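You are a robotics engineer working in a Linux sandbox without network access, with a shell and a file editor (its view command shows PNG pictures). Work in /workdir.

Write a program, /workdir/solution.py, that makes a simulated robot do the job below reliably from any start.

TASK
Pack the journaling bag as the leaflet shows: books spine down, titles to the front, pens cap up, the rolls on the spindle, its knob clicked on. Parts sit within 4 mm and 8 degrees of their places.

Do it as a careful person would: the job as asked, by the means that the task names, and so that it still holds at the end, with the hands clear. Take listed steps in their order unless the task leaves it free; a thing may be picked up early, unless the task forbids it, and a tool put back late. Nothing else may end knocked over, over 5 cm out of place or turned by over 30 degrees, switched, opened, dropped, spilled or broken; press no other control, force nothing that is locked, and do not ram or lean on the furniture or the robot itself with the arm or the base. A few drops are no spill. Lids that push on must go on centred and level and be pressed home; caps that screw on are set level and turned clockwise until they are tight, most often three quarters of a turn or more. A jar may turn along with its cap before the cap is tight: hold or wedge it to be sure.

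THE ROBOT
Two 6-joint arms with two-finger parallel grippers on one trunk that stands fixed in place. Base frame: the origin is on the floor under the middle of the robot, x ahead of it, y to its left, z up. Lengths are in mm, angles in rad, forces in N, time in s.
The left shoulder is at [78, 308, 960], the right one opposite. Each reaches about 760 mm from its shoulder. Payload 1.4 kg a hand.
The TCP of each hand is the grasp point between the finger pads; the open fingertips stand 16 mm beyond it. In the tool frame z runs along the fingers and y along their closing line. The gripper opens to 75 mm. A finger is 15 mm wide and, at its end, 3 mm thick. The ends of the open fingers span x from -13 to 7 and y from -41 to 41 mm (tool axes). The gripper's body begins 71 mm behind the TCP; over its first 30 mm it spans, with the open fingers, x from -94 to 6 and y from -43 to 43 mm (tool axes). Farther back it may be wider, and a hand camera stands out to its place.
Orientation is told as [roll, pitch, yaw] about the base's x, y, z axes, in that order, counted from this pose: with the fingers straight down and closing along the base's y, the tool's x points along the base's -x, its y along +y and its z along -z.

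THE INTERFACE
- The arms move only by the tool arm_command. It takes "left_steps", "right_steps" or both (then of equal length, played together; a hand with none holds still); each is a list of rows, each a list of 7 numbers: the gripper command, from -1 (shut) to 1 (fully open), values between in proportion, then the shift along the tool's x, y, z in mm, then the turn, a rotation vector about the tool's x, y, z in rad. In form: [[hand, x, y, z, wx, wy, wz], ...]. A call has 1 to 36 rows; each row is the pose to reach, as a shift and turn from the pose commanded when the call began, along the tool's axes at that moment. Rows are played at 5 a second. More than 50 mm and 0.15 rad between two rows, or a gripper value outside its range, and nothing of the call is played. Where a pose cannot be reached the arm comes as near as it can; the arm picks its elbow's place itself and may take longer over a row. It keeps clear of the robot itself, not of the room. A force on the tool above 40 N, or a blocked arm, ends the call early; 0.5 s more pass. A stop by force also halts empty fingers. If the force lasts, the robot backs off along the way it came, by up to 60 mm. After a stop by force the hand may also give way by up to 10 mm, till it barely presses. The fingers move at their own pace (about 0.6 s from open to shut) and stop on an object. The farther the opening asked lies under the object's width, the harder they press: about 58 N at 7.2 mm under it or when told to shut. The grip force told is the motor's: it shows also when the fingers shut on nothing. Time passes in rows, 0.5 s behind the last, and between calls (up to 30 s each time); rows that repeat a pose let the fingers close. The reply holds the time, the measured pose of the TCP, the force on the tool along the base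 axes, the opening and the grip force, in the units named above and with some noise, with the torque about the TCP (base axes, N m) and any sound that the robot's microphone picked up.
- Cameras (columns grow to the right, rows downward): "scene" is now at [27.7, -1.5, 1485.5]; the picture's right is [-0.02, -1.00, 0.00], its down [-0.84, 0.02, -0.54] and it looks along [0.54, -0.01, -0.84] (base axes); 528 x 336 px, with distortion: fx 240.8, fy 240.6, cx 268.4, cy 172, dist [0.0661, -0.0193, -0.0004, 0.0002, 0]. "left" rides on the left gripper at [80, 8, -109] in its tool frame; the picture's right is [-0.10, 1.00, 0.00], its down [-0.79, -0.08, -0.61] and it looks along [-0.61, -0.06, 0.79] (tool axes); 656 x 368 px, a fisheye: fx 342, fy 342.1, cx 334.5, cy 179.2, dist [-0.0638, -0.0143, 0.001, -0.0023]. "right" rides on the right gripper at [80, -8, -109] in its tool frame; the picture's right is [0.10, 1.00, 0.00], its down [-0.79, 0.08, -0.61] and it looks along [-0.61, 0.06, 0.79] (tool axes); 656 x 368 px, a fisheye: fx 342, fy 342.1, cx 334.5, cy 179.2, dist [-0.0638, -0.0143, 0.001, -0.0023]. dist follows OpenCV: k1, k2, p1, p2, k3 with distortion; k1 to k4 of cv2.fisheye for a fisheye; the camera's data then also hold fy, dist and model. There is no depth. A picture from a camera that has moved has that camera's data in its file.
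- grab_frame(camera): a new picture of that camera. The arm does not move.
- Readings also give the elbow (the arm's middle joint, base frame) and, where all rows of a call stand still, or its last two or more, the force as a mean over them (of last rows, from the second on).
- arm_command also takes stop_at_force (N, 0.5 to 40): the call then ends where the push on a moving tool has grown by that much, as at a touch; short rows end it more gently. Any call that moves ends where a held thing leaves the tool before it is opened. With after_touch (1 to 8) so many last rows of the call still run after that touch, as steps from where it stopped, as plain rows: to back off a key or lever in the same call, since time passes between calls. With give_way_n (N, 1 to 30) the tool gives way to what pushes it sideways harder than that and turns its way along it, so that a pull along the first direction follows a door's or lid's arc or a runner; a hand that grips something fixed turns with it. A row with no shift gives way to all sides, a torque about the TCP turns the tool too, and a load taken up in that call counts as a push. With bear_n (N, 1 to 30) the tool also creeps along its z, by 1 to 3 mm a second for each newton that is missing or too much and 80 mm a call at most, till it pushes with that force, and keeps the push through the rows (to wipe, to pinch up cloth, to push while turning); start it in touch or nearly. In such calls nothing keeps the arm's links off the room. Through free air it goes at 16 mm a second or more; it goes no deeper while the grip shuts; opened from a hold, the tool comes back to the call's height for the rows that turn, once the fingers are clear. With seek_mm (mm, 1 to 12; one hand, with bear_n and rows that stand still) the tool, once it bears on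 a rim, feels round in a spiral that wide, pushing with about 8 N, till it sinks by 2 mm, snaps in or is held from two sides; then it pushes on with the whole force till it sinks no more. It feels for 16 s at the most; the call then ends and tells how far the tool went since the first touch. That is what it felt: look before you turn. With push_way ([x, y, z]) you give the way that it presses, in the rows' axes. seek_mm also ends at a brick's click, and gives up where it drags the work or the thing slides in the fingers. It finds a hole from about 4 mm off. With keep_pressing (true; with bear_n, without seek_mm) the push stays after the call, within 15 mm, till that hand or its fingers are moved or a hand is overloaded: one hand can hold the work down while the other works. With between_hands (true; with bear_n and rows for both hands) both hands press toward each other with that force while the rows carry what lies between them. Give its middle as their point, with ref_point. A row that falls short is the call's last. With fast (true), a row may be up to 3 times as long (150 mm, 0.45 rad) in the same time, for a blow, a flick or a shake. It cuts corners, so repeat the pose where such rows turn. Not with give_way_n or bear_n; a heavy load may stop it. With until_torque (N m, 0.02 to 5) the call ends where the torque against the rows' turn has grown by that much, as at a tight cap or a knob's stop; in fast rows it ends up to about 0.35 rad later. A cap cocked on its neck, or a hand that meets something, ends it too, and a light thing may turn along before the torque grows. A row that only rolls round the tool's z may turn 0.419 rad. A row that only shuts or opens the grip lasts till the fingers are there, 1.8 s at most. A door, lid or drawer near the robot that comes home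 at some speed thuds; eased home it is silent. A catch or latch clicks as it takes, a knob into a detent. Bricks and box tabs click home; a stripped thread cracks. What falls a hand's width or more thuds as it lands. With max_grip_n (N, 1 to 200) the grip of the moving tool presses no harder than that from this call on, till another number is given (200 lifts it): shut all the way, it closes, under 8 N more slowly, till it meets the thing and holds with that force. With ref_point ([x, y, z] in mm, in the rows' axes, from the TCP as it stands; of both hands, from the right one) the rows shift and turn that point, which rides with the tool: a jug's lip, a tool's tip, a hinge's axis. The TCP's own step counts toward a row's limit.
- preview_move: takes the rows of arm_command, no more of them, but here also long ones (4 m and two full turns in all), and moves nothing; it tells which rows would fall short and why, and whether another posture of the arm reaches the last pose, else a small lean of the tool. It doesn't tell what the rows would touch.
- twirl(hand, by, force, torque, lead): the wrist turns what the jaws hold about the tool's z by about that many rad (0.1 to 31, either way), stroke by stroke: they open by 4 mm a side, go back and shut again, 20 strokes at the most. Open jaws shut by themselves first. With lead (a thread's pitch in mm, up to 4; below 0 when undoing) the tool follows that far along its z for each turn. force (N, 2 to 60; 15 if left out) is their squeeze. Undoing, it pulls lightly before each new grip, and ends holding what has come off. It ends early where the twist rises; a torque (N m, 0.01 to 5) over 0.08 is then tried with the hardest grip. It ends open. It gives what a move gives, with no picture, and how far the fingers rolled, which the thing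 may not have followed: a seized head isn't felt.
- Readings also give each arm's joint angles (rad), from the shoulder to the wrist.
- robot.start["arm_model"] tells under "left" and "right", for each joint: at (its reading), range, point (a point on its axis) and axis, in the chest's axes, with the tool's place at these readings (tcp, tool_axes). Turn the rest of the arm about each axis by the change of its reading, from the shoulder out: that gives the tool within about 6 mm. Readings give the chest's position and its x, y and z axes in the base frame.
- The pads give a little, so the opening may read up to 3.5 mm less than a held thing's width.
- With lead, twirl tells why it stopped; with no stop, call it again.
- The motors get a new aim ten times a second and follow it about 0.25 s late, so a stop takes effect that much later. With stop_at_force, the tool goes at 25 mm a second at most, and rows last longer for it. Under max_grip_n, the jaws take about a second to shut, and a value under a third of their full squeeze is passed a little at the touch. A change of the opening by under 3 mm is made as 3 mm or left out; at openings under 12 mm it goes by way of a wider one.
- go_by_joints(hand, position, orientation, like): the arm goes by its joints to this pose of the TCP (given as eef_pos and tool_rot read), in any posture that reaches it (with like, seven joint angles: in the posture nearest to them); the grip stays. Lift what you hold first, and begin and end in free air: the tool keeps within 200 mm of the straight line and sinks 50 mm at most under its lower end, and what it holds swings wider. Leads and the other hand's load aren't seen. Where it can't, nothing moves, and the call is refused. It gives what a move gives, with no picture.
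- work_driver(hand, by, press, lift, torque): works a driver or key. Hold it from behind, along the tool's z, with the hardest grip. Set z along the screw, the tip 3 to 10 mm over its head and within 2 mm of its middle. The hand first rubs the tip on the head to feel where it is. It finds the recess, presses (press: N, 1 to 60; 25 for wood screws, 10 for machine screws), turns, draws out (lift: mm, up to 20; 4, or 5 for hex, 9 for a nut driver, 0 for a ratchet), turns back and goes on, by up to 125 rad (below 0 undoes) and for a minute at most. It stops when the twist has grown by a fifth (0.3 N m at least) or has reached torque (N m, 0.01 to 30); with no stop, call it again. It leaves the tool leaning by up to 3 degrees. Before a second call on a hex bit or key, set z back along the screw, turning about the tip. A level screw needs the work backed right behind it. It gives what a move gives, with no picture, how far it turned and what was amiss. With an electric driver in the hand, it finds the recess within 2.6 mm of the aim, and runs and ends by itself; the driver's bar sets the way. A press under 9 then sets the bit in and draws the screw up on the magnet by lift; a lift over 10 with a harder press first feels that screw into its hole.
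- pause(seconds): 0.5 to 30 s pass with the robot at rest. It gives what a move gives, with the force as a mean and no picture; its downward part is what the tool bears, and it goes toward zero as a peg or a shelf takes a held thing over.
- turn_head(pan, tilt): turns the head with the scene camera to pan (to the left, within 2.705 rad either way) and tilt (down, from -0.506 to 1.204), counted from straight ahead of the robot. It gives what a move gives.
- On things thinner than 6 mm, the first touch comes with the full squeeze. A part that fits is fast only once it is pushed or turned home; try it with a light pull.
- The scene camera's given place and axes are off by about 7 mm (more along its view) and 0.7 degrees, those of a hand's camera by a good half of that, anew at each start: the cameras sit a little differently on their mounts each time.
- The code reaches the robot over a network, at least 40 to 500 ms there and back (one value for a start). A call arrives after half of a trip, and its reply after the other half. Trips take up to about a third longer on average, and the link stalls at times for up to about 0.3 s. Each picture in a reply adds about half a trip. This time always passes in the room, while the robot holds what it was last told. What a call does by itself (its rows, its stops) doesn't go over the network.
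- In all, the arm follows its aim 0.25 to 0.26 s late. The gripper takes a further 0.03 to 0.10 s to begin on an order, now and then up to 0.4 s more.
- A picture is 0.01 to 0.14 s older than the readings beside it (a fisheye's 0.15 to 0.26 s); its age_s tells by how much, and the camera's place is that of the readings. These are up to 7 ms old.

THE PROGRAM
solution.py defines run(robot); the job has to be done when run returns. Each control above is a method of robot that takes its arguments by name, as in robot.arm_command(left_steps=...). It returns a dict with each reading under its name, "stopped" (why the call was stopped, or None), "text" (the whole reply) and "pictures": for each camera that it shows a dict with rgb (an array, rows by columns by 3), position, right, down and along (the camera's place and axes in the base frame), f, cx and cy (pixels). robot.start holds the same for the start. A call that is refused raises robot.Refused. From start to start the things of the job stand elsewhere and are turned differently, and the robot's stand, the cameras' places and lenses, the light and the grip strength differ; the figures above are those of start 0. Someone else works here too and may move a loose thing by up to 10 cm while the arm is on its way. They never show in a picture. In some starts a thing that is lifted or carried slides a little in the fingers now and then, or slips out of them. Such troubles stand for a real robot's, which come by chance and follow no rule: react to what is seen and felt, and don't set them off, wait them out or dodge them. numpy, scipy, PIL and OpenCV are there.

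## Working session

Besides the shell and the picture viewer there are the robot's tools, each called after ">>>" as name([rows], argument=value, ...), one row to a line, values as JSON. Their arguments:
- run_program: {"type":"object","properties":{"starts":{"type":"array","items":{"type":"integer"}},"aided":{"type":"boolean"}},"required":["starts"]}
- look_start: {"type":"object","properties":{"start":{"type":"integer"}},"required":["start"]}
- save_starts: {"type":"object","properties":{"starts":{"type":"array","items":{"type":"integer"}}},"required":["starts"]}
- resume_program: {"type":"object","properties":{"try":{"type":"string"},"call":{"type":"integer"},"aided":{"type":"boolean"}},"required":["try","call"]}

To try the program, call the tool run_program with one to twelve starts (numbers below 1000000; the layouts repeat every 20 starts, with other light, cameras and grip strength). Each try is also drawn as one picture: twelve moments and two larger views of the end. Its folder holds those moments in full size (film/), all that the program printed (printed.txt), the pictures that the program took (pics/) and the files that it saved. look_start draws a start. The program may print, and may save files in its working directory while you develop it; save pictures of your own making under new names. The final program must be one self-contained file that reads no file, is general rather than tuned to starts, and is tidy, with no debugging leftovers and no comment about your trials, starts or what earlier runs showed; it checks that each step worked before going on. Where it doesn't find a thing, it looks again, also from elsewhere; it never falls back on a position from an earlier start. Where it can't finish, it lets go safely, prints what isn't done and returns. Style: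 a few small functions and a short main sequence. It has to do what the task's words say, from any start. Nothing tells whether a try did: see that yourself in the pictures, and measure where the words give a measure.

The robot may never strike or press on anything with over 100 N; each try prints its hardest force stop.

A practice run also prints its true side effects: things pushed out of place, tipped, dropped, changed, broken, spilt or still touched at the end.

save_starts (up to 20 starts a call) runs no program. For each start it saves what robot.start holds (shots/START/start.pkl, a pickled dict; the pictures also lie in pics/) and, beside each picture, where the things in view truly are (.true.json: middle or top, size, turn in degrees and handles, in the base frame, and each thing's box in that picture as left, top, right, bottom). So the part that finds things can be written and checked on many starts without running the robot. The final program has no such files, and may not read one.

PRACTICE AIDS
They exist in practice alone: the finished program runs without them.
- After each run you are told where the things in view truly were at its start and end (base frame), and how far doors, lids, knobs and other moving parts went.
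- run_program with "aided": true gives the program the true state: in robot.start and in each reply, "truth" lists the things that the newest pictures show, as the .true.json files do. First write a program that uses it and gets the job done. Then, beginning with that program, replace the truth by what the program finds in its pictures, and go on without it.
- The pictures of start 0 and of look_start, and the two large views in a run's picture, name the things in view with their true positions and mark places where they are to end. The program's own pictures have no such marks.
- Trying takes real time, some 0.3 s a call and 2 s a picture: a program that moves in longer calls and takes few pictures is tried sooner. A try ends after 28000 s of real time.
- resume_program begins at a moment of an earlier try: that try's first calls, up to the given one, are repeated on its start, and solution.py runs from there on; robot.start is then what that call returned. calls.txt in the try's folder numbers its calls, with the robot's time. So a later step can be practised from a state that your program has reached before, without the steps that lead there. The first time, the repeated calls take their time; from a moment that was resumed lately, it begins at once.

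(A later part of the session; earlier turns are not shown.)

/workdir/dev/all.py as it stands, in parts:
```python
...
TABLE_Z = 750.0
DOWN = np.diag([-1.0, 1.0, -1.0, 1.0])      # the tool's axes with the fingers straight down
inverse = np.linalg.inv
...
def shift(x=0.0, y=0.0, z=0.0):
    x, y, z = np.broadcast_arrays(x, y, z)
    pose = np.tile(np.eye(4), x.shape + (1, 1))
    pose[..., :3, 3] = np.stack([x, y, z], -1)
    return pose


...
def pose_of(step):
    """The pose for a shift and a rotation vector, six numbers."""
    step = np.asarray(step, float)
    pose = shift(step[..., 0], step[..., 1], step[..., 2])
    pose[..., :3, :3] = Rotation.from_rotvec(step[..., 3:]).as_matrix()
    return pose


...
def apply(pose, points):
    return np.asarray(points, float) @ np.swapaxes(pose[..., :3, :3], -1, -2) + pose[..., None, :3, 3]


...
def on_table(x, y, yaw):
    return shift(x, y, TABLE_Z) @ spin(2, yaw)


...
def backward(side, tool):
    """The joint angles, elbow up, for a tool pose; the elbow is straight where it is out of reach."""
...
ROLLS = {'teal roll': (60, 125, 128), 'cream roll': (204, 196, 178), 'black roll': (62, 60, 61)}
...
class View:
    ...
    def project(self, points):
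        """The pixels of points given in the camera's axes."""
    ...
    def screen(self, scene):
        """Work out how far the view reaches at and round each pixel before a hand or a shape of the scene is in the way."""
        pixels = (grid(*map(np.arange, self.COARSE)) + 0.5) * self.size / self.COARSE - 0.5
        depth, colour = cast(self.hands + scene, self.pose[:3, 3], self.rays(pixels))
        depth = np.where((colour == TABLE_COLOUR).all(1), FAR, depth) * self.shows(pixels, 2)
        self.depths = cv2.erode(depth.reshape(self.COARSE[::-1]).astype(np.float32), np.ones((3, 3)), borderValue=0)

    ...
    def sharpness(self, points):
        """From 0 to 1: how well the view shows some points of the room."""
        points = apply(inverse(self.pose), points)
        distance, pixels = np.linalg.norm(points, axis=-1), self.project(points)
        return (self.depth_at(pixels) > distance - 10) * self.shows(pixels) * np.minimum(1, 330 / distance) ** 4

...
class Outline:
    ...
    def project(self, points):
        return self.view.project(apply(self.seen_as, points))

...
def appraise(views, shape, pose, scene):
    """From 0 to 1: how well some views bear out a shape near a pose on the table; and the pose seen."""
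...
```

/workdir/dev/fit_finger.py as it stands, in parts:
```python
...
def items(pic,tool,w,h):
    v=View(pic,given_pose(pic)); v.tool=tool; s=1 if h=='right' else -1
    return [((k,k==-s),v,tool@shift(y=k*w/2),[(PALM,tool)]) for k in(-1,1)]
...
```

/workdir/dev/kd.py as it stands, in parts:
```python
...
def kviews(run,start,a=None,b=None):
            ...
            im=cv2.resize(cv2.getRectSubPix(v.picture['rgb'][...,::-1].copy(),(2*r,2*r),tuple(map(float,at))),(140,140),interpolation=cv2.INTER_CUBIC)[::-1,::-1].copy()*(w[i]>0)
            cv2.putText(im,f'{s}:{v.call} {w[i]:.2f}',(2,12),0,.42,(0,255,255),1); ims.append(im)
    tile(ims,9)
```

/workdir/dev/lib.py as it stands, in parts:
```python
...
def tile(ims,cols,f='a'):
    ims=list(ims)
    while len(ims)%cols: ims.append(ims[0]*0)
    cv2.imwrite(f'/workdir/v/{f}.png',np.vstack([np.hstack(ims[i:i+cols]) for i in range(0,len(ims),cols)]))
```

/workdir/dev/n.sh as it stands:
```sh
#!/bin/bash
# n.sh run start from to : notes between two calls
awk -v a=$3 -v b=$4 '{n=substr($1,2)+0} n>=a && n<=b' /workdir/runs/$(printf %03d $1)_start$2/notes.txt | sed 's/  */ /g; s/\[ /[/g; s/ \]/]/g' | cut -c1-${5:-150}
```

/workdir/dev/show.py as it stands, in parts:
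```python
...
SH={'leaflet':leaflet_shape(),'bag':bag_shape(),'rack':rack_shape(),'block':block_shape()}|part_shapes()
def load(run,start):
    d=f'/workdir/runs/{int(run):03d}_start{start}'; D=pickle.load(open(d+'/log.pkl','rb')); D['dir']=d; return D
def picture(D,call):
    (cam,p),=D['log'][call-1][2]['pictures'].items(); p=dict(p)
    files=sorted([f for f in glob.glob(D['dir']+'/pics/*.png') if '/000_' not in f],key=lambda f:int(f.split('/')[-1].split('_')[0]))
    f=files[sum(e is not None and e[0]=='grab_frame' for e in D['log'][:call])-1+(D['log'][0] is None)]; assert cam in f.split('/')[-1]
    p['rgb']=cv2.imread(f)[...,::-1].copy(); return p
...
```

View /workdir/runs/020_start61/film.png

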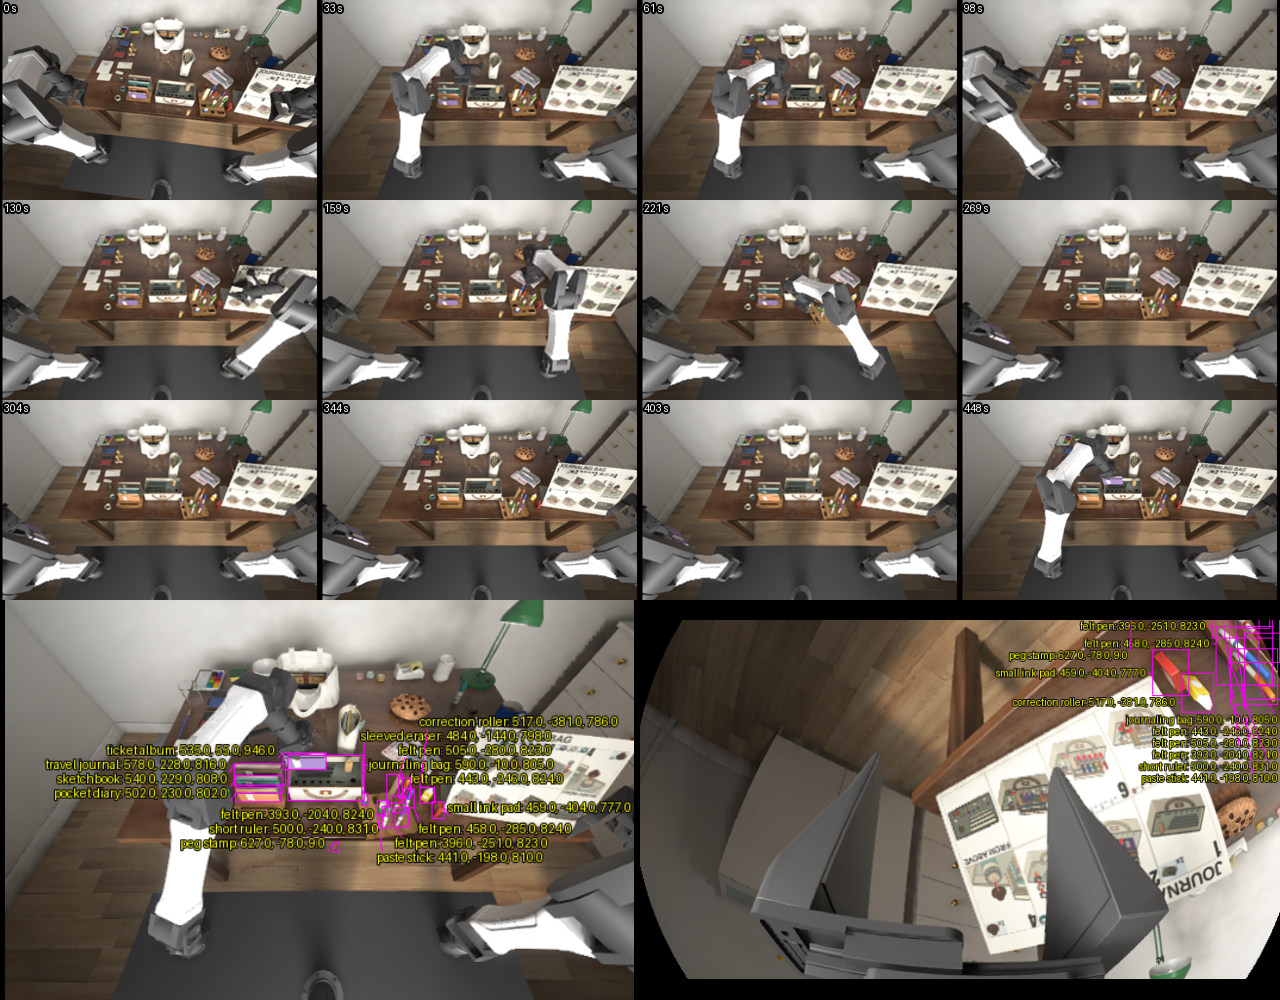

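```bash
cd /workdir/dev; ./n.sh 20 60 186 205 140; echo; ./n.sh 20 63 256 266 140; echo; ./n.sh 20 64 140 152 140;echo;  ./n.sh 20 65 229 240 140; echo; ./n.sh 20 67 50 62 140; echo; ./n.sh 20 69 205 216 140
```

```text
[188] look r bag:0.57/835/1.5 block:0.56/129/0.6 cream :0.66/247/0.9 peg st:0.37/105/0.2
[188] PACKED cream roll [-0.6 0.5 0.1] [-0.3 0.2]
[188] ===== black roll
[188] PLAN black roll left 8.7 w41 [-0. -0. 18.7] [0. 0. -1.] rack [60. -38.5]
[191] look l rack:0.49/64/0.5 black :0.02>0.05/694/11.8 knob:0.44/187/2.7
[191] MISHAP the black roll is not where it was
[192] slide 80 [-1.8 -1.1 76.7] [0.5 -0.3 -1.1]
[194] look l rack:0.49/958/2.0 black :0.02/535/3.4
[196] look l bag:0.33/164/0.8 rack:0.57/617/0.6 black :0.01>0.01/514/4.6 knob:0.41/165/1.4
[198] look l black :0.06>0.14/425/31.5 knob:0.46/179/1.3
[200] look l knob:0.39/106/1.0
[203] look l rack:0.49/845/1.4 knob:0.28/83/0.4
[203] appraise 2 22 0.50 [496.7 427.2]
[203] found black roll [496.7 427.2] 1.0
[203] PLAN black roll left 8.7 w41 [-0. 0. 18.7] [0. 0. -1.] rack [60. -38.5]
[205] look l black :0.74/687/1.6

[257] look r bag:0.48/2776/1.6 rack:0.68/844/0.4 block:0.56/745/0.4 peg st:0.52/306/0.6 leafle:0.79/60/0.1
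[257] PACKED peg stamp [-0.4 0. 0.] [-1. -0.1]
[257] ===== ink pad
[257] PLAN ink pad right 1.3 w35 [-0. 0. 48.] [0. -0. -1.] bag [85.8 -53.8]
[259] look r bag:0.44>0.48/346/2.6 block:0.35/252/1.1 ink pa:0.60/47/0.2 leafle:0.65/411/2.1
[259] MISHAP the ink pad is not where it was
[260] slide 80 [-0.7 -1.2 79.7] [0.4 -0.1 -1.1]
[262] look r bag:0.39/131/5.6 block:0.52/939/1.3 ink pa:0.46/237/0.7 leafle:0.38>0.42/283/1.9
[262] PLAN ink pad right 1.4 w35 [0. -0. 48.] [-0. 0. -1.] bag [85.8 -53.8]
[264] look r bag:0.45/368/1.7 block:0.45/302/1.1 ink pa:0.55/60/0.5 leafle:0.65/411/1.9
[266] look r block:0.49/523/1.7 ink pa:0.56/390/1.3 leafle:0.22>0.70/273/6.1

[141] look l bag:0.55/1409/1.2 block:0.52/266/0.9 travel:0.49/814/1.6 correc:0.49/154/0.4 peg st:0.54/147/0.1 ink pa:0.40/66/0.6
[141] PACKED travel journal [1.4 -0. 0.1] [0.4 -0.1]
[141] ===== teal roll
[141] PLAN teal roll left 2.3 w41 [-4.9 2.8 16.4] [0.6 -0.4 -0.7] bag [85. 32.]
[143] look l bag:0.43>0.60/298/7.8 rack:0.41/1392/4.1 teal r:0.02>0.04/615/12.1 leafle:0.34/109/0.2 cream :0.21/404/5.0 knob:0.37>0.40/161/1
[143] MISHAP the teal roll is not where it was
[144] slide 80 [0. 0.5 80.7] [0.4 -0.4 -0.2]
[146] look l rack:0.72/1184/1.0 teal r:0.04/524/2.9 cream :0.36/327/0.9 knob:0.41/135/0.5
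[148] look l rack:0.47/193/0.8 teal r:0.03>0.07/486/31.0 cream :0.38/321/1.1
[150] look l rack:0.55/79/0.4 teal r:0.04/563/1.3 cream :0.45/300/0.2 knob:0.47/139/0.9
[152] look l rack:0.58/1093/1.1 cream :0.33/330/0.7

[230] look l bag:0.52/1508/1.2 block:0.62/374/0.2 cream :0.65/273/1.9 leafle:0.73/79/0.2 correc:0.47/209/0.1 peg st:0.56/109/0.2 ink pa:0.45
[230] PACKED cream roll [-0.8 -0.7 -0.1] [0.2 0.1]
[230] ===== black roll
[230] PLAN black roll left 2.4 w41 [-2.8 -4.9 16.4] [0.4 0.6 -0.7] bag [85. 32.]
[232] look l black :0.00/0/0.0
[232] MISHAP the black roll is not where it was
[233] slide 80 [-1. 0.5 78.6] [-1. -0.3 -1.5]
[235] look l rack:0.46/704/0.7 black :0.77/562/1.9 knob:0.44/86/0.6
[235] PLAN black roll left 2.2 w41 [-2.8 -4.9 16.4] [0.4 0.6 -0.7] bag [85. 32.]
[237] look l black :0.63/586/1.0
[239] look l black :0.44/521/1.0

[51] look r bag:0.50/483/1.8 block:0.50/468/0.9 leafle:0.29>0.46/172/5.0
[51] appraise 1 40 0.51 [670. -256.3]
[51] appraise 16 33 0.54 [391.7 -489.]
[51] appraise 16 33 0.56 [391.5 -489.1]
[51] appraise 16 33 0.57 [618.5 -340.7]
[51] appraise 16 33 0.28 [580.1 -311.4]
[51] appraise 16 33 0.32 [408.3 -146.5]
[51] appraise 16 22 0.68 [603.6 248.6]
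[51] appraise 16 22 0.36 [537.7 329.4]
[51] appraise 16 22 0.48 [420.8 233.7]
[51] appraise 16 22 0.36 [538. 330.1]
[51] appraise 16 22 0.54 [537.7 329.3]
[51] retrace 16 0.54 [499.8 243.]
[51] appraise 16 22 0.51 [500.8 241.6]
[51] retrace 16 0.31 [633.5 -335.3]
[51] retrace 16 0.33 [651.2 -252.8]
[51] retrace 16 0.26 [505.1 -489.2]
[51] retrace 16 0.34 [688.4 -449.5]
[51] found teal roll [603.6 248.6] 0.0
[51] found cream roll [420.8 233.7] 1.0
[51] found black roll [537.7 329.3] 1.0
[51] found knob [499.8 243.] 0.0
[51] found correction roller [670. -256.3] 176.0
[51] found peg stamp [618.5 -340.7] 72.0
[51] found ink pad [391.5 -489.1] 47.0
[51] ===== ticket album
[51] PLAN ticket album right 1.5 w10 [4. -0. 72.9] [-0.5 0. -0.9] bag [-45. -0.8]
[53] look r rack:0.21>0.26/167/16.7 ticket:0.24>0.34/767/10.0 cream :0.55/303/2.8 black :0.38/136/1.9
[53] MISHAP the ticket album is not where it was
[54] slide 80 [-4.3 2. 73.6] [2.3 1.3 0.7]
[56] look r rack:0.34/170/5.0 ticket:0.15>0.48/829/7.8 teal r:0.40/187/1.7 cream :0.53/281/1.2 black :0.46/150/1.3
[56] PLAN ticket album right 2.9 w10 [28.4 -0. 77.9] [-0.5 0. -0.9] bag [-45. -0.8]
[58] look r rack:0.15>0.47/232/10.4 ticket:0.40/919/4.1 cream :0.53/272/2.5
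[60] look r rack:0.14>0.24/560/9.8 ticket:0.46/820/9.0 cream :0.57/126/0.3

[205] look l bag:0.54/2722/1.9 rack:0.75/100/0.5 block:0.43>0.55/376/1.5 black :0.65/654/0.9 leafle:0.74/233/1.2 peg st:0.59/237/0.5
[205] PACKED black roll [-0.2 -0.1 0.] [0.6 0.3]
[205] ===== knob
[205] PLAN knob left 1.0 w17 [-1.8 -1. 24.5] [0.2 0.1 -1.] bag [85. 32.]
[208] look l rack:0.51/315/1.4 knob:0.26>0.29/257/2.9
[208] MISHAP the knob is not where it was
[209] slide 80 [-0.1 0.5 79.] [-0.3 0.6 -1.1]
[211] look l rack:0.61/224/0.4 knob:0.37/163/1.0
[211] PLAN knob left 1.0 w17 [-1.8 -1. 24.5] [0.2 0.1 -1.] bag [85. 32.]
[213] look l rack:0.51/305/0.3 knob:0.26>0.29/254/1.4
[215] look l rack:0.59/234/0.7 knob:0.37/296/2.4
```

```bash
cd /workdir/dev; ./n.sh 20 64 0 66 150 | grep -v "^\[[0-9]*\] retrace" | tail -62
```

```text
[9] look l bag:0.64/3030/7.4 rack:0.26>0.36/186/7.2
[12] look l bag:0.63/2883/5.8 rack:0.23>0.39/205/8.3 block:0.36>0.39/162/1.2 leafle:0.52/116/4.1
[14] look l bag:0.57/1038/4.9 rack:0.43/532/6.2
[16] look l bag:0.62/2973/3.3 rack:0.28>0.30/572/1.2 leafle:0.52/125/0.9
[18] look l rack:0.43/574/2.7
[21] look l rack:0.34/449/2.0
[24] look l bag:0.60/3110/2.0 rack:0.42/448/1.5 leafle:0.74/62/0.2
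[26] look l rack:0.43/108/3.1
[30] look r bag:0.64/3106/10.1 block:0.56/812/2.0 leafle:0.70/113/0.6
[33] look r bag:0.62/3453/4.7 rack:0.48/542/0.6 block:0.59/455/0.1 leafle:0.81/89/1.5
[35] look r bag:0.59/1517/4.7 block:0.56/792/1.7
[37] look r bag:0.60/2785/1.6 rack:0.48/147/0.6 block:0.43/77/0.3
[40] look r block:0.47/112/3.2 leafle:0.67/1140/3.5
[43] look r bag:0.60/85/4.3 block:0.48/709/1.9 leafle:0.68>0.76/220/3.7
[45] look r bag:0.67/2580/2.0 rack:0.47/143/0.4 block:0.54/591/0.5 leafle:0.74/138/0.2
[48] look r leafle:0.63/1036/3.9
[50] look r bag:0.47/306/5.0 block:0.52/364/0.7 leafle:0.81/672/3.8
[52] look r bag:0.64/2662/1.5 block:0.62/741/0.9
[52] appraise 16 40 0.52 [343.7 -195.2]
[52] appraise 16 33 0.64 [329.9 -250.7]
[52] appraise 16 33 0.59 [329.2 -250.7]
[52] appraise 16 33 0.57 [338.7 -118.1]
[52] appraise 16 22 0.57 [469. 411.3]
[52] appraise 16 22 0.32 [547.4 437.6]
[52] appraise 16 22 0.25 [383.9 392.3]
[52] appraise 16 22 0.32 [548.8 437.1]
[55] look l rack:0.44/376/1.4 teal r:0.83/72/4.4
[55] appraise 1 22 0.30 [548.5 440.8]
[57] look l teal r:0.75/529/1.6
[57] appraise 1 22 0.39 [548.5 442.]
[57] appraise 16 22 0.28 [478. 538.3]
[59] look l rack:0.55/257/0.8 teal r:0.56/397/0.6 cream :0.28/215/1.6
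[61] look l teal r:0.74/605/2.6 cream :0.40/288/1.1
[63] look l rack:0.48/201/1.1 teal r:0.75/526/1.5 cream :0.36/305/0.5
[63] appraise 1 22 0.30 [475.4 542.6]
[65] look l bag:0.40/162/2.5 rack:0.41/388/0.9 block:0.34>0.42/63/4.7 teal r:0.47/361/0.7 peg st:0.39>0.43/63/1.1
[65] appraise 1 22 0.45 [475.3 543.3]
[65] found teal roll [470.3 414.5] 6.0
[65] found cream roll [548.5 441.5] -3.0
[65] MISSING black roll [0. 0.] 0.0
[65] found knob [475.1 543.2] 0.0
[65] found correction roller [343.7 -195.2] 130.0
[65] found peg stamp [338.3 -118.4] 53.0
[65] found ink pad [329.9 -250.7] 80.0
[65] ===== ticket album
[65] PLAN ticket album left 1.0 w10 [-2.1 0. 73.7] [0.3 0. -1.] bag [-45. -0.8]
```

View /workdir/runs/020_start64/film.png

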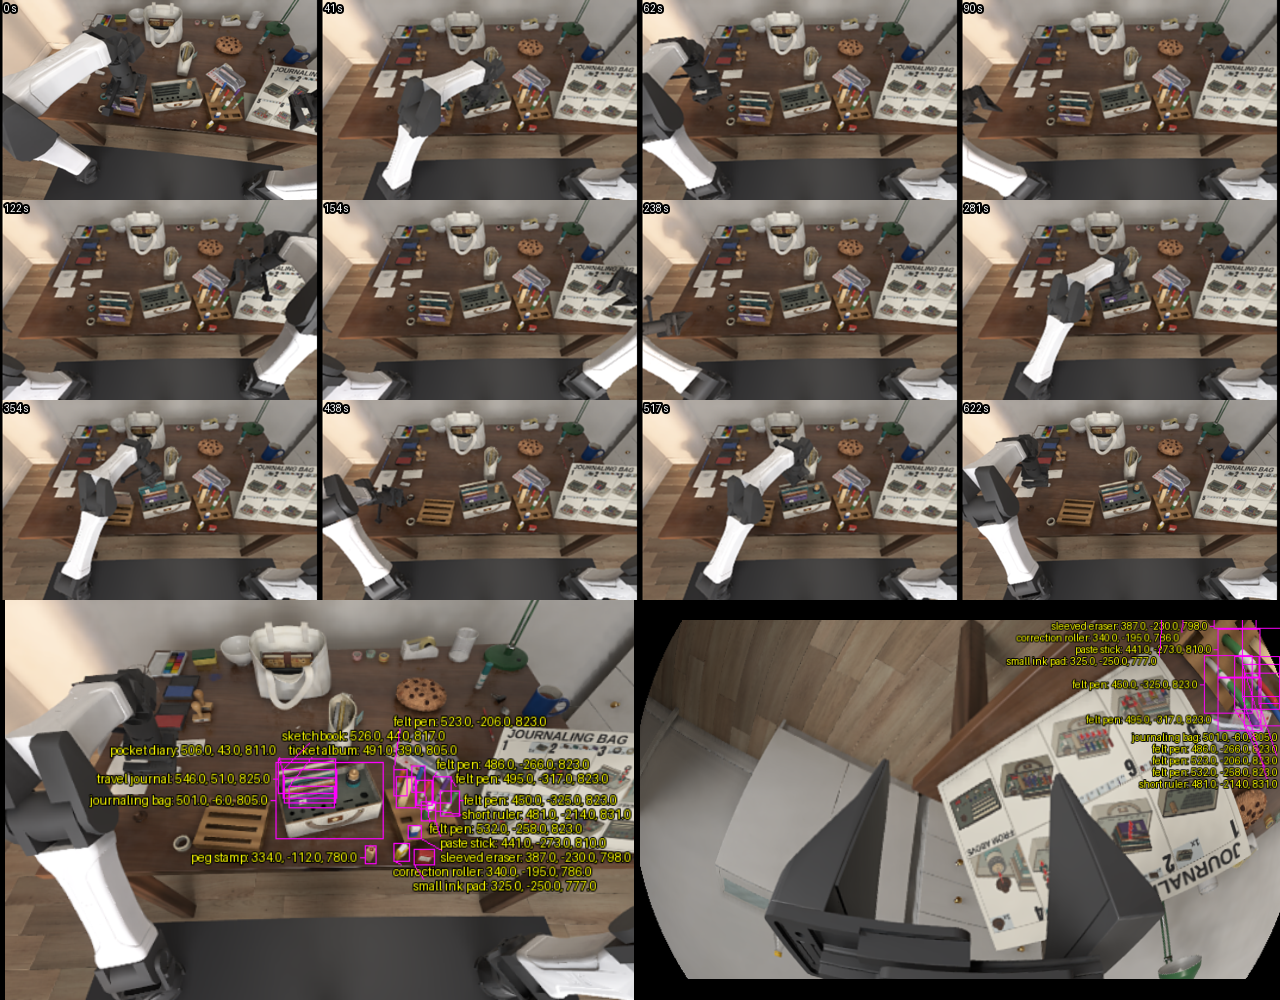

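```bash
cd /workdir/dev; cat > s62.py <<'EOF'
from kd import *
V,scene=kviews(20,64); ims=[]
scene=[x for n,x in V[-1].sc.items() if 'roll' not in n.split() and n!='knob']
for v in V: v.screen(scene)
for at in ((384,392),(548,441),(470,414)):
    p=np.array([(*at,TABLE_Z+8)]); w=[v.sharpness(p)[0] for v in V[:16]]
    for i in np.argsort(w)[::-1][:6]:
        v=V[i]; q=apply(inverse(v.pose),p); c=v.project(q)[0]; r=int(342*55/np.linalg.norm(q))
        im=cv2.resize(cv2.getRectSubPix(v.picture['rgb'][...,::-1].copy(),(2*r,2*r),tuple(map(float,c))),(200,200),interpolation=cv2.INTER_CUBIC)[::-1,::-1].copy()
        sc=[appraise([v],SH[n],on_table(*at,0),scene)[0]*(w[i]+.1)/max(w[i],1e-3) for n in ROLLS]
        cv2.putText(im,f'{v.call} {w[i]:.2f} '+' '.join(f'{s:.2f}' for s in sc),(2,12),0,.42,(0,255,255),1); ims.append(im)
tile(ims,6)
EOF
rm -f ../v/a.png; export OMP_NUM_THREADS=1 OPENBLAS_NUM_THREADS=1; python s62.py
```

```text
(no output)
```

View /workdir/v/a.png

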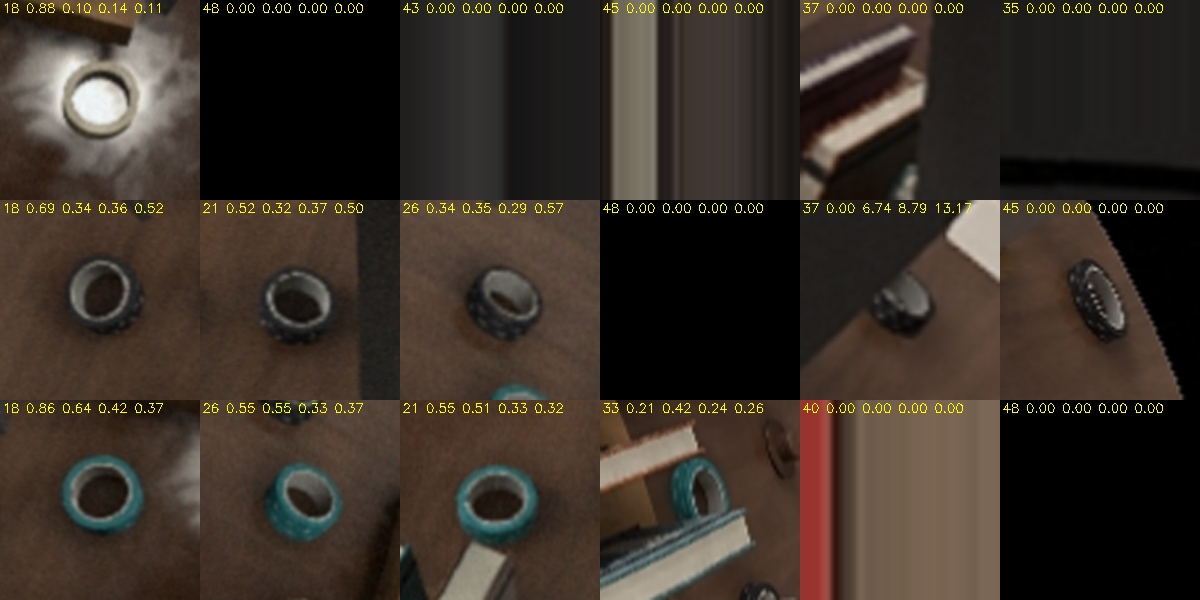

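```bash
cd /workdir/dev; ./n.sh 20 65 120 150 170 | grep -v retrace; echo ...; ./n.sh 20 65 172 195 170; echo ...;  ./n.sh 20 65 405 432 170
```

```text
[121] look l bag:0.52/1004/1.2 block:0.58/192/1.0 travel:0.48/1319/1.2 correc:0.37>0.54/109/5.2 peg st:0.51/76/2.1 ink pa:0.54/138/0.4
[125] look l bag:0.53/1488/0.7 travel:0.49/1357/0.8 correc:0.43>0.61/66/4.5
[125] hover [-0. 0.] [0. -0.] xyz [-1. 0.5 8.3] deg [0.5 0.1 0.3] F [0.8 -0.8 -1.4]
[126] push [-0. 0. -2. 1. 0. 0. -5.] xyz [-1.1 0.2 -2.7] deg [0.2 0.5 -0.1] F [-0.8 0.7 3.7]
[127] look l bag:0.56/1566/1.6 travel:0.49/1357/1.5
[128] push [0. 0. -2. 1. 3. 0.2 -5.] xyz [7. -1. -5.] deg [0.1 -0.5 -0.5] F [-1.6 3. 1.9]
[129] push [0. 0. -9. 0. 0. 0. -4.] xyz [5. -0.2 -4.6] deg [0.6 -0.5 -0.4] F [2.7 -3.2 4.1]
[129] ENTER travel journal False (0.18, 4.5, 5.0, 3.0, 0.0, 1.0)
[130] slide 12 [-0.6 -3. 13.3] [-3.1 1.2 -3.]
[135] look l bag:0.54/1497/1.0 block:0.46>0.63/65/2.4 travel:0.48/1339/5.5
[135] hover [-0. 0.] [0. -0.] xyz [-2.6 0.6 8.1] deg [0.3 2.5 -0.1] F [2.1 -4.3 -1.]
[136] push [-0. 0. -2. 1. 0. 0. -3.] xyz [-1.9 -1.4 -1.8] deg [0. 0.8 -0.1] F [0.5 -3.8 5.2]
[137] look l bag:0.56/1471/1.3 travel:0.50/1323/0.4
[138] push [0. 0. -2. 1. 0.8 0.3 -3.] xyz [-0.9 -0.3 -1.4] deg [0.1 0.5 -0.1] F [-0.4 0.5 3.1]
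[139] push [0. 0. -9. 0. 0. 0. -4.] xyz [-1.5 0.3 -2.4] deg [0.4 0.5 0.1] F [1.9 -3. 8.4]
[139] ENTER travel journal False (0.14, 4.5, 3.0, 0.9, 0.45, 0.0)
[140] slide 12.599456025112431 [-2. -0.4 10.6] [-0.2 -1.2 -3.1]
[142] look l bag:0.55/1452/0.5 block:0.40>0.64/73/2.8 travel:0.49/1296/1.1 leafle:0.20/65/1.0 correc:0.44>0.57/62/4.9 ink pa:0.45>0.55/92/3.0
[142] hover [-0. -0.] [0. 0.] xyz [-2.4 -2.6 10.5] deg [-0.1 1.2 -0.1] F [-2.3 -0.9 -2.1]
[143] push [-0. -0. -2. 1. 0. 0. -3.] xyz [-2.1 -1.9 -1.3] deg [-0. 0.6 0.] F [-0.6 -1.6 4.1]
[144] look l bag:0.58/1451/1.2 block:0.48/67/0.3 travel:0.50/1311/0.2 ink pa:0.47/80/0.2
[145] push [0. 0. -2. 1. 0.7 0.6 -3.] xyz [-0.4 -1.1 -1.1] deg [-0. 0.3 0.] F [-0.3 -1.6 5.]
[146] push [0. 0. -9. 0. 0. 0. -4.] xyz [-0.5 -0.5 -2.2] deg [0.1 0.3 0.6] F [1.2 -3.9 7.7]
[146] ENTER travel journal False (0.14, 3.0, 3.0, 0.9, 0.45, 1.0)
[147] slide 12.8065442820714 [-2.2 -1.2 12.8] [-1.4 0.3 -3.5]
[150] look l bag:0.59/1313/0.9 block:0.46>0.66/86/4.0 travel:0.51/1313/2.4 leafle:0.27/60/1.3 ink pa:0.43>0.53/92/3.2
[150] hover [-1.3 -1.3] [0.3 2.6] xyz [-2.1 -1.7 6.6] deg [-2.5 1.3 0.] F [-1.6 -0.2 -1.7]
...
[172] slide 12 [-1.1 0.6 17.8] [-3.5 0.4 -3.1]
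[172] MISHAP the travel journal does not go in
[173] slide 80 [-8.4 11. 74.2] [1.5 -1.1 -1.3]
[178] look r bag:0.41/1871/2.7 rack:0.48/494/0.9 teal r:0.43/172/5.5 black :0.52/61/1.7
[178] insertion cost 2.9 gap 16
[181] look l bag:0.54/954/1.7 block:0.59/188/0.5 travel:0.45/1167/4.5 correc:0.40>0.49/97/4.6 peg st:0.49/73/0.3 ink pa:0.48/145/0.5
[185] look l bag:0.53/1371/1.0 block:0.61/141/0.7 travel:0.50/1217/0.7 ink pa:0.54/135/0.2
[185] hover [0. -0.] [-0. 0.] xyz [-1.6 -1.8 9.9] deg [-0.4 0. 0.3] F [2.3 -1. -0.8]
[186] push [0. -0. -2. 1. 0. 0. -1.5] xyz [0.3 0.2 -1.5] deg [0.2 -0.3 -0.] F [0.4 -0.5 0.]
[187] look l bag:0.57/1355/0.9 block:0.60/97/0.1 travel:0.49/1197/0.5 ink pa:0.51/122/0.4
[188] push [0. 0. -2. 1. -0.4 -1.3 -1.5] xyz [1. -1.9 -2.3] deg [-0.1 -0.1 -0.2] F [-1.3 1. -0.2]
[189] push [0. 0. -9. 0. 0. 0. -4.] xyz [1.6 0. -18.6] deg [-0.2 0.1 -0.5] F [0.1 -0.8 -1.1]
[189] ENTER travel journal True (0.18, 3.0, 1.5, 1.35, 0.22, 0.0)
[190] slide -24 [0.4 -1.3 -23.8] [1.3 -1.6 -2.1]
[190] SINK travel journal True xyz [2.6 0.4 -23.7] deg [0. -0.6 -0.3] F [1.3 -1.6 -2.1]
[193] look l bag:0.57/1563/0.8 block:0.60/125/0.2 travel:0.46>0.51/1037/4.4 leafle:0.44>0.52/172/4.0 ink pa:0.50/67/0.1
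[193] PACKED travel journal [0.1 1. -0.2] [0.8 -0.]
[193] ===== teal roll
[193] PLAN teal roll left 1.7 w41 [-3. -0.8 18.1] [0.4 0.1 -0.9] bag [85. 32.]
[195] look l teal r:0.79/697/4.3 black :0.74/556/3.7
...
[405] push [0. 0. -2. 1. 0.6 0.6 -1.5] xyz [7.2 4.1 2.4] deg [-10.3 9.2 -0.1] F [-1.9 -0.4 -0.9]
[406] push [0. 0. -9. 0. 0. 0. -4.] xyz [-2.2 -1.8 -8.] deg [-1.1 0.6 -0.5] F [1. -0.2 0.9]
[406] ENTER paste stick True (0.18, 3.0, 1.5, 0.9, 0.52, 0.0)
[407] slide -40 [0.8 0.8 -29.3] [-0.2 0.2 0.6]
[408] slide -47 [0. 0.4 -36.] [0.3 0.6 2.2]
[408] SINK paste stick True xyz [-1. -0.1 -36.] deg [-0. 0.4 -0.3] F [0.3 0.6 2.2]
[411] look r bag:0.49/1800/1.1 block:0.50/95/0.1 paste :0.62/133/0.3
[411] PACKED paste stick [-0. -0.1 0.] [-0. 0.2]
[411] ===== ruler
[411] PLAN ruler right 1.1 w4 [-0. 0. 108.] [-0. -0. -1.] bag [52. -27.9]
[413] look r bag:0.49/1022/1.3 block:0.61/637/0.4 ruler:0.58/123/0.1
[415] look r bag:0.54/588/0.4 block:0.62/915/0.5 ruler:0.42/271/1.2
[418] look r bag:0.49/522/1.7 block:0.62/980/0.6 ruler:0.43/270/0.9
[421] look r bag:0.52/533/0.5 block:0.61/980/0.2 ruler:0.46/269/1.3
[424] look r bag:0.49/826/0.8 block:0.62/753/0.5 ruler:0.50/295/1.6
[424] taken 2.4 [0.6 -0. -6. -0.1 -0.1 0.]
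[424] insertion cost 0.0 gap 0
[426] look r bag:0.44/851/1.8 rack:0.53/65/0.4 ruler:0.55/298/2.4
[428] look r bag:0.40>0.43/990/1.1 rack:0.30>0.45/72/1.9 ruler:0.57/296/1.5
[428] hover [-2.1 2.1] [8.3 -10.6] xyz [-5. 7.2 28.3] deg [11.7 8.7 -0.5] F [2.7 2. 0.2]
[428] ENTER ruler False (0.18, 3.0, 5.0, 4.5, 0.0, 1.0)
[429] slide 43.25623801021095 [2.1 3.1 52.6] [-1.5 -1.6 -0.7]
[431] look r bag:0.47/989/0.5 rack:0.30>0.45/64/1.6 ruler:0.53/302/0.2
[431] hover [-2.1 2.1] [6.3 -8.] xyz [-3.5 5. 21.3] deg [8.2 6.1 -0.2] F [1.2 1.2 -0.1]
[431] ENTER ruler False (0.14, 3.0, 1.5, 1.35, 0.0, 1.0)
[432] slide 36.333360106422106 [2. 2.8 45.5] [-2.4 -1.3 -0.9]
```

```bash
cd /workdir/dev; cat > jl.py <<'EOF'
# jl.py run start from to: commanded (rebuilt) against read joints
from show import *
D=load(sys.argv[1],sys.argv[2]); cmd={}
np.set_printoptions(precision=3)
def pose(r,a):
    p=shift(*r[a+'_eef_pos']); p[:3,:3]=Rotation.from_euler('xyz',r[a+'_tool_rot']).as_matrix(); return p@DOWN
for a in ('left','right'): cmd[a]=pose(D['start'],a)
for i,(n,kw,r) in enumerate(D['log'],1):
    if n!='arm_command': continue
    a='left' if 'left_steps' in kw else 'right'; side=1 if a=='right' else -1; rows=np.array(kw[a+'_steps'])
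    cmd[a]=pose(r,a) if r['stopped'] else cmd[a]@pose_of(rows[-1,1:])
    if int(sys.argv[3])<=i<=int(sys.argv[4]):
        q=backward(side,pose(r,a)); c=backward(side,cmd[a])
        print(i,a[0],len(rows),'q',q,'lag',((c-q)*1000).round().astype(int),'p',pose(r,a)[:3,3].round(),'d',(cmd[a]-pose(r,a))[:3,3].round(),'F',np.round(r[a+'_force'],1),[l for l in r['text'].split('\n') if any(w in l for w in ('short','reach','limit','itself'))][:1])
EOF
python jl.py 20 65 410 440 | cut -c1-220
```

```text
410 r 8 q [ 0.653  0.447  1.531  1.241  1.708 -0.977] lag [  1  -8  51 -64   6  -2] p [ 366. -140.  925.] d [  1.   0. -10.] F [-0.4  0.  -0.2] []
412 r 7 q [ 0.338  0.214  1.675  1.226  1.609 -1.286] lag [ -5  -5  70 -74  -7  -9] p [ 380. -239.  960.] d [ -1.  -1. -16.] F [ 1.7  0.1 -0.2] []
414 r 11 q [ 0.326  0.347  1.841  0.989  1.59  -1.312] lag [ -4  35  55 -81  -9  -3] p [ 382. -239.  877.] d [ -3.  -1. -24.] F [-0.5  0.6  0.4] []
416 r 4 q [ 0.318  0.346  1.83   1.018  1.579 -1.313] lag [ -6  17  37 -65  -6   2] p [ 379. -241.  879.] d [  1.  -0. -15.] F [-2.1 -0.4  0.5] []
417 r 5 q [ 0.315  0.354  1.851  0.982  1.58  -1.311] lag [ -4  38  44 -74   4   4] p [ 380. -242.  872.] d [ -1.  -2. -22.] F [-0.5 -0.9  1. ] []
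419 r 4 q [ 0.32   0.337  1.817  1.031  1.586 -1.306] lag [  0  11  34 -64   4   1] p [ 381. -241.  885.] d [  3.   0. -12.] F [-1.  -0.5 -1.6] []
420 r 5 q [ 0.316  0.355  1.851  0.978  1.584 -1.311] lag [ -1  40  45 -70  -2  -6] p [ 381. -242.  871.] d [ -2.  -1. -23.] F [ 0.3 -0.1  0.5] []
422 r 3 q [ 0.316  0.361  1.852  0.976  1.585 -1.316] lag [ -1  34  44 -68  -3  -1] p [ 381. -242.  870.] d [ -2.  -1. -21.] F [-0.4 -1.5  1.2] []
423 r 8 q [ 0.315  0.316  1.684  1.195  1.586 -1.318] lag [ -3  -7  56 -70  -4  -3] p [ 384. -242.  925.] d [  1.  -0. -12.] F [ 0.1  1.  -1.2] []
425 r 12 q [ 0.711  0.449  1.228  1.442  1.593 -0.924] lag [ -4   3  77 -76  -3  -5] p [360. -92. 992.] d [  2.   0. -21.] F [-1.9 -1.3 -0.9] []
427 r 24 q [ 0.723  0.118  1.839  0.902  1.606 -0.909] lag [  4  -1  74 -87   6   3] p [ 343. -105.  948.] d [ -0.   0. -17.] F [2.7 2.  0.2] []
429 r 17 q [ 0.714  0.445  1.3    1.372  1.592 -0.926] lag [ -3   7  67 -67  -4  -5] p [361. -90. 975.] d [  1.   0. -20.] F [-1.5 -1.6 -0.7] []
430 r 19 q [ 0.718  0.209  1.745  0.981  1.598 -0.918] lag [  3  -6  74 -86   7   6] p [ 348. -101.  942.] d [ -0.  -0. -16.] F [ 1.2  1.2 -0.1] []
432 r 14 q [ 0.713  0.443  1.332  1.343  1.591 -0.926] lag [ -2   6  65 -68  -3  -3] p [361. -91. 968.] d [  1.   0. -19.] F [-2.4 -1.3 -0.9] []
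433 r 20 q [ 0.87   0.406  1.536  1.154  1.825 -0.771] lag [  6  -8  73 -80  12  12] p [342. -76. 941.] d [ -1.  -0. -15.] F [ 1.9  1.8 -0.1] []
435 r 16 q [ 0.721  0.444  1.337  1.335  1.602 -0.918] lag [ -7   2  65 -68  -9  -6] p [360. -89. 966.] d [  1.  -1. -17.] F [-2.8 -0.8 -1.5] []
436 r 20 q [ 0.566  0.544  1.297  1.363  1.381 -1.075] lag [ -6  14  59 -68 -11  -8] p [ 378. -106.  935.] d [  1.   0. -20.] F [-2.8  0.1 -0.9] []
438 r 16 q [ 0.71   0.432  1.338  1.33   1.585 -0.926] lag [  4 -20  75 -71   6   6] p [362. -90. 970.] d [ -1.   0. -12.] F [ 0.2 -0.8 -1.3] []
439 r 22 q [ 0.72   0.122  1.853  0.884  1.595 -0.916] lag [  3  -1  70 -79   3   4] p [ 343. -104.  944.] d [ -1.  -0. -16.] F [2.9 1.5 0.7] []
```

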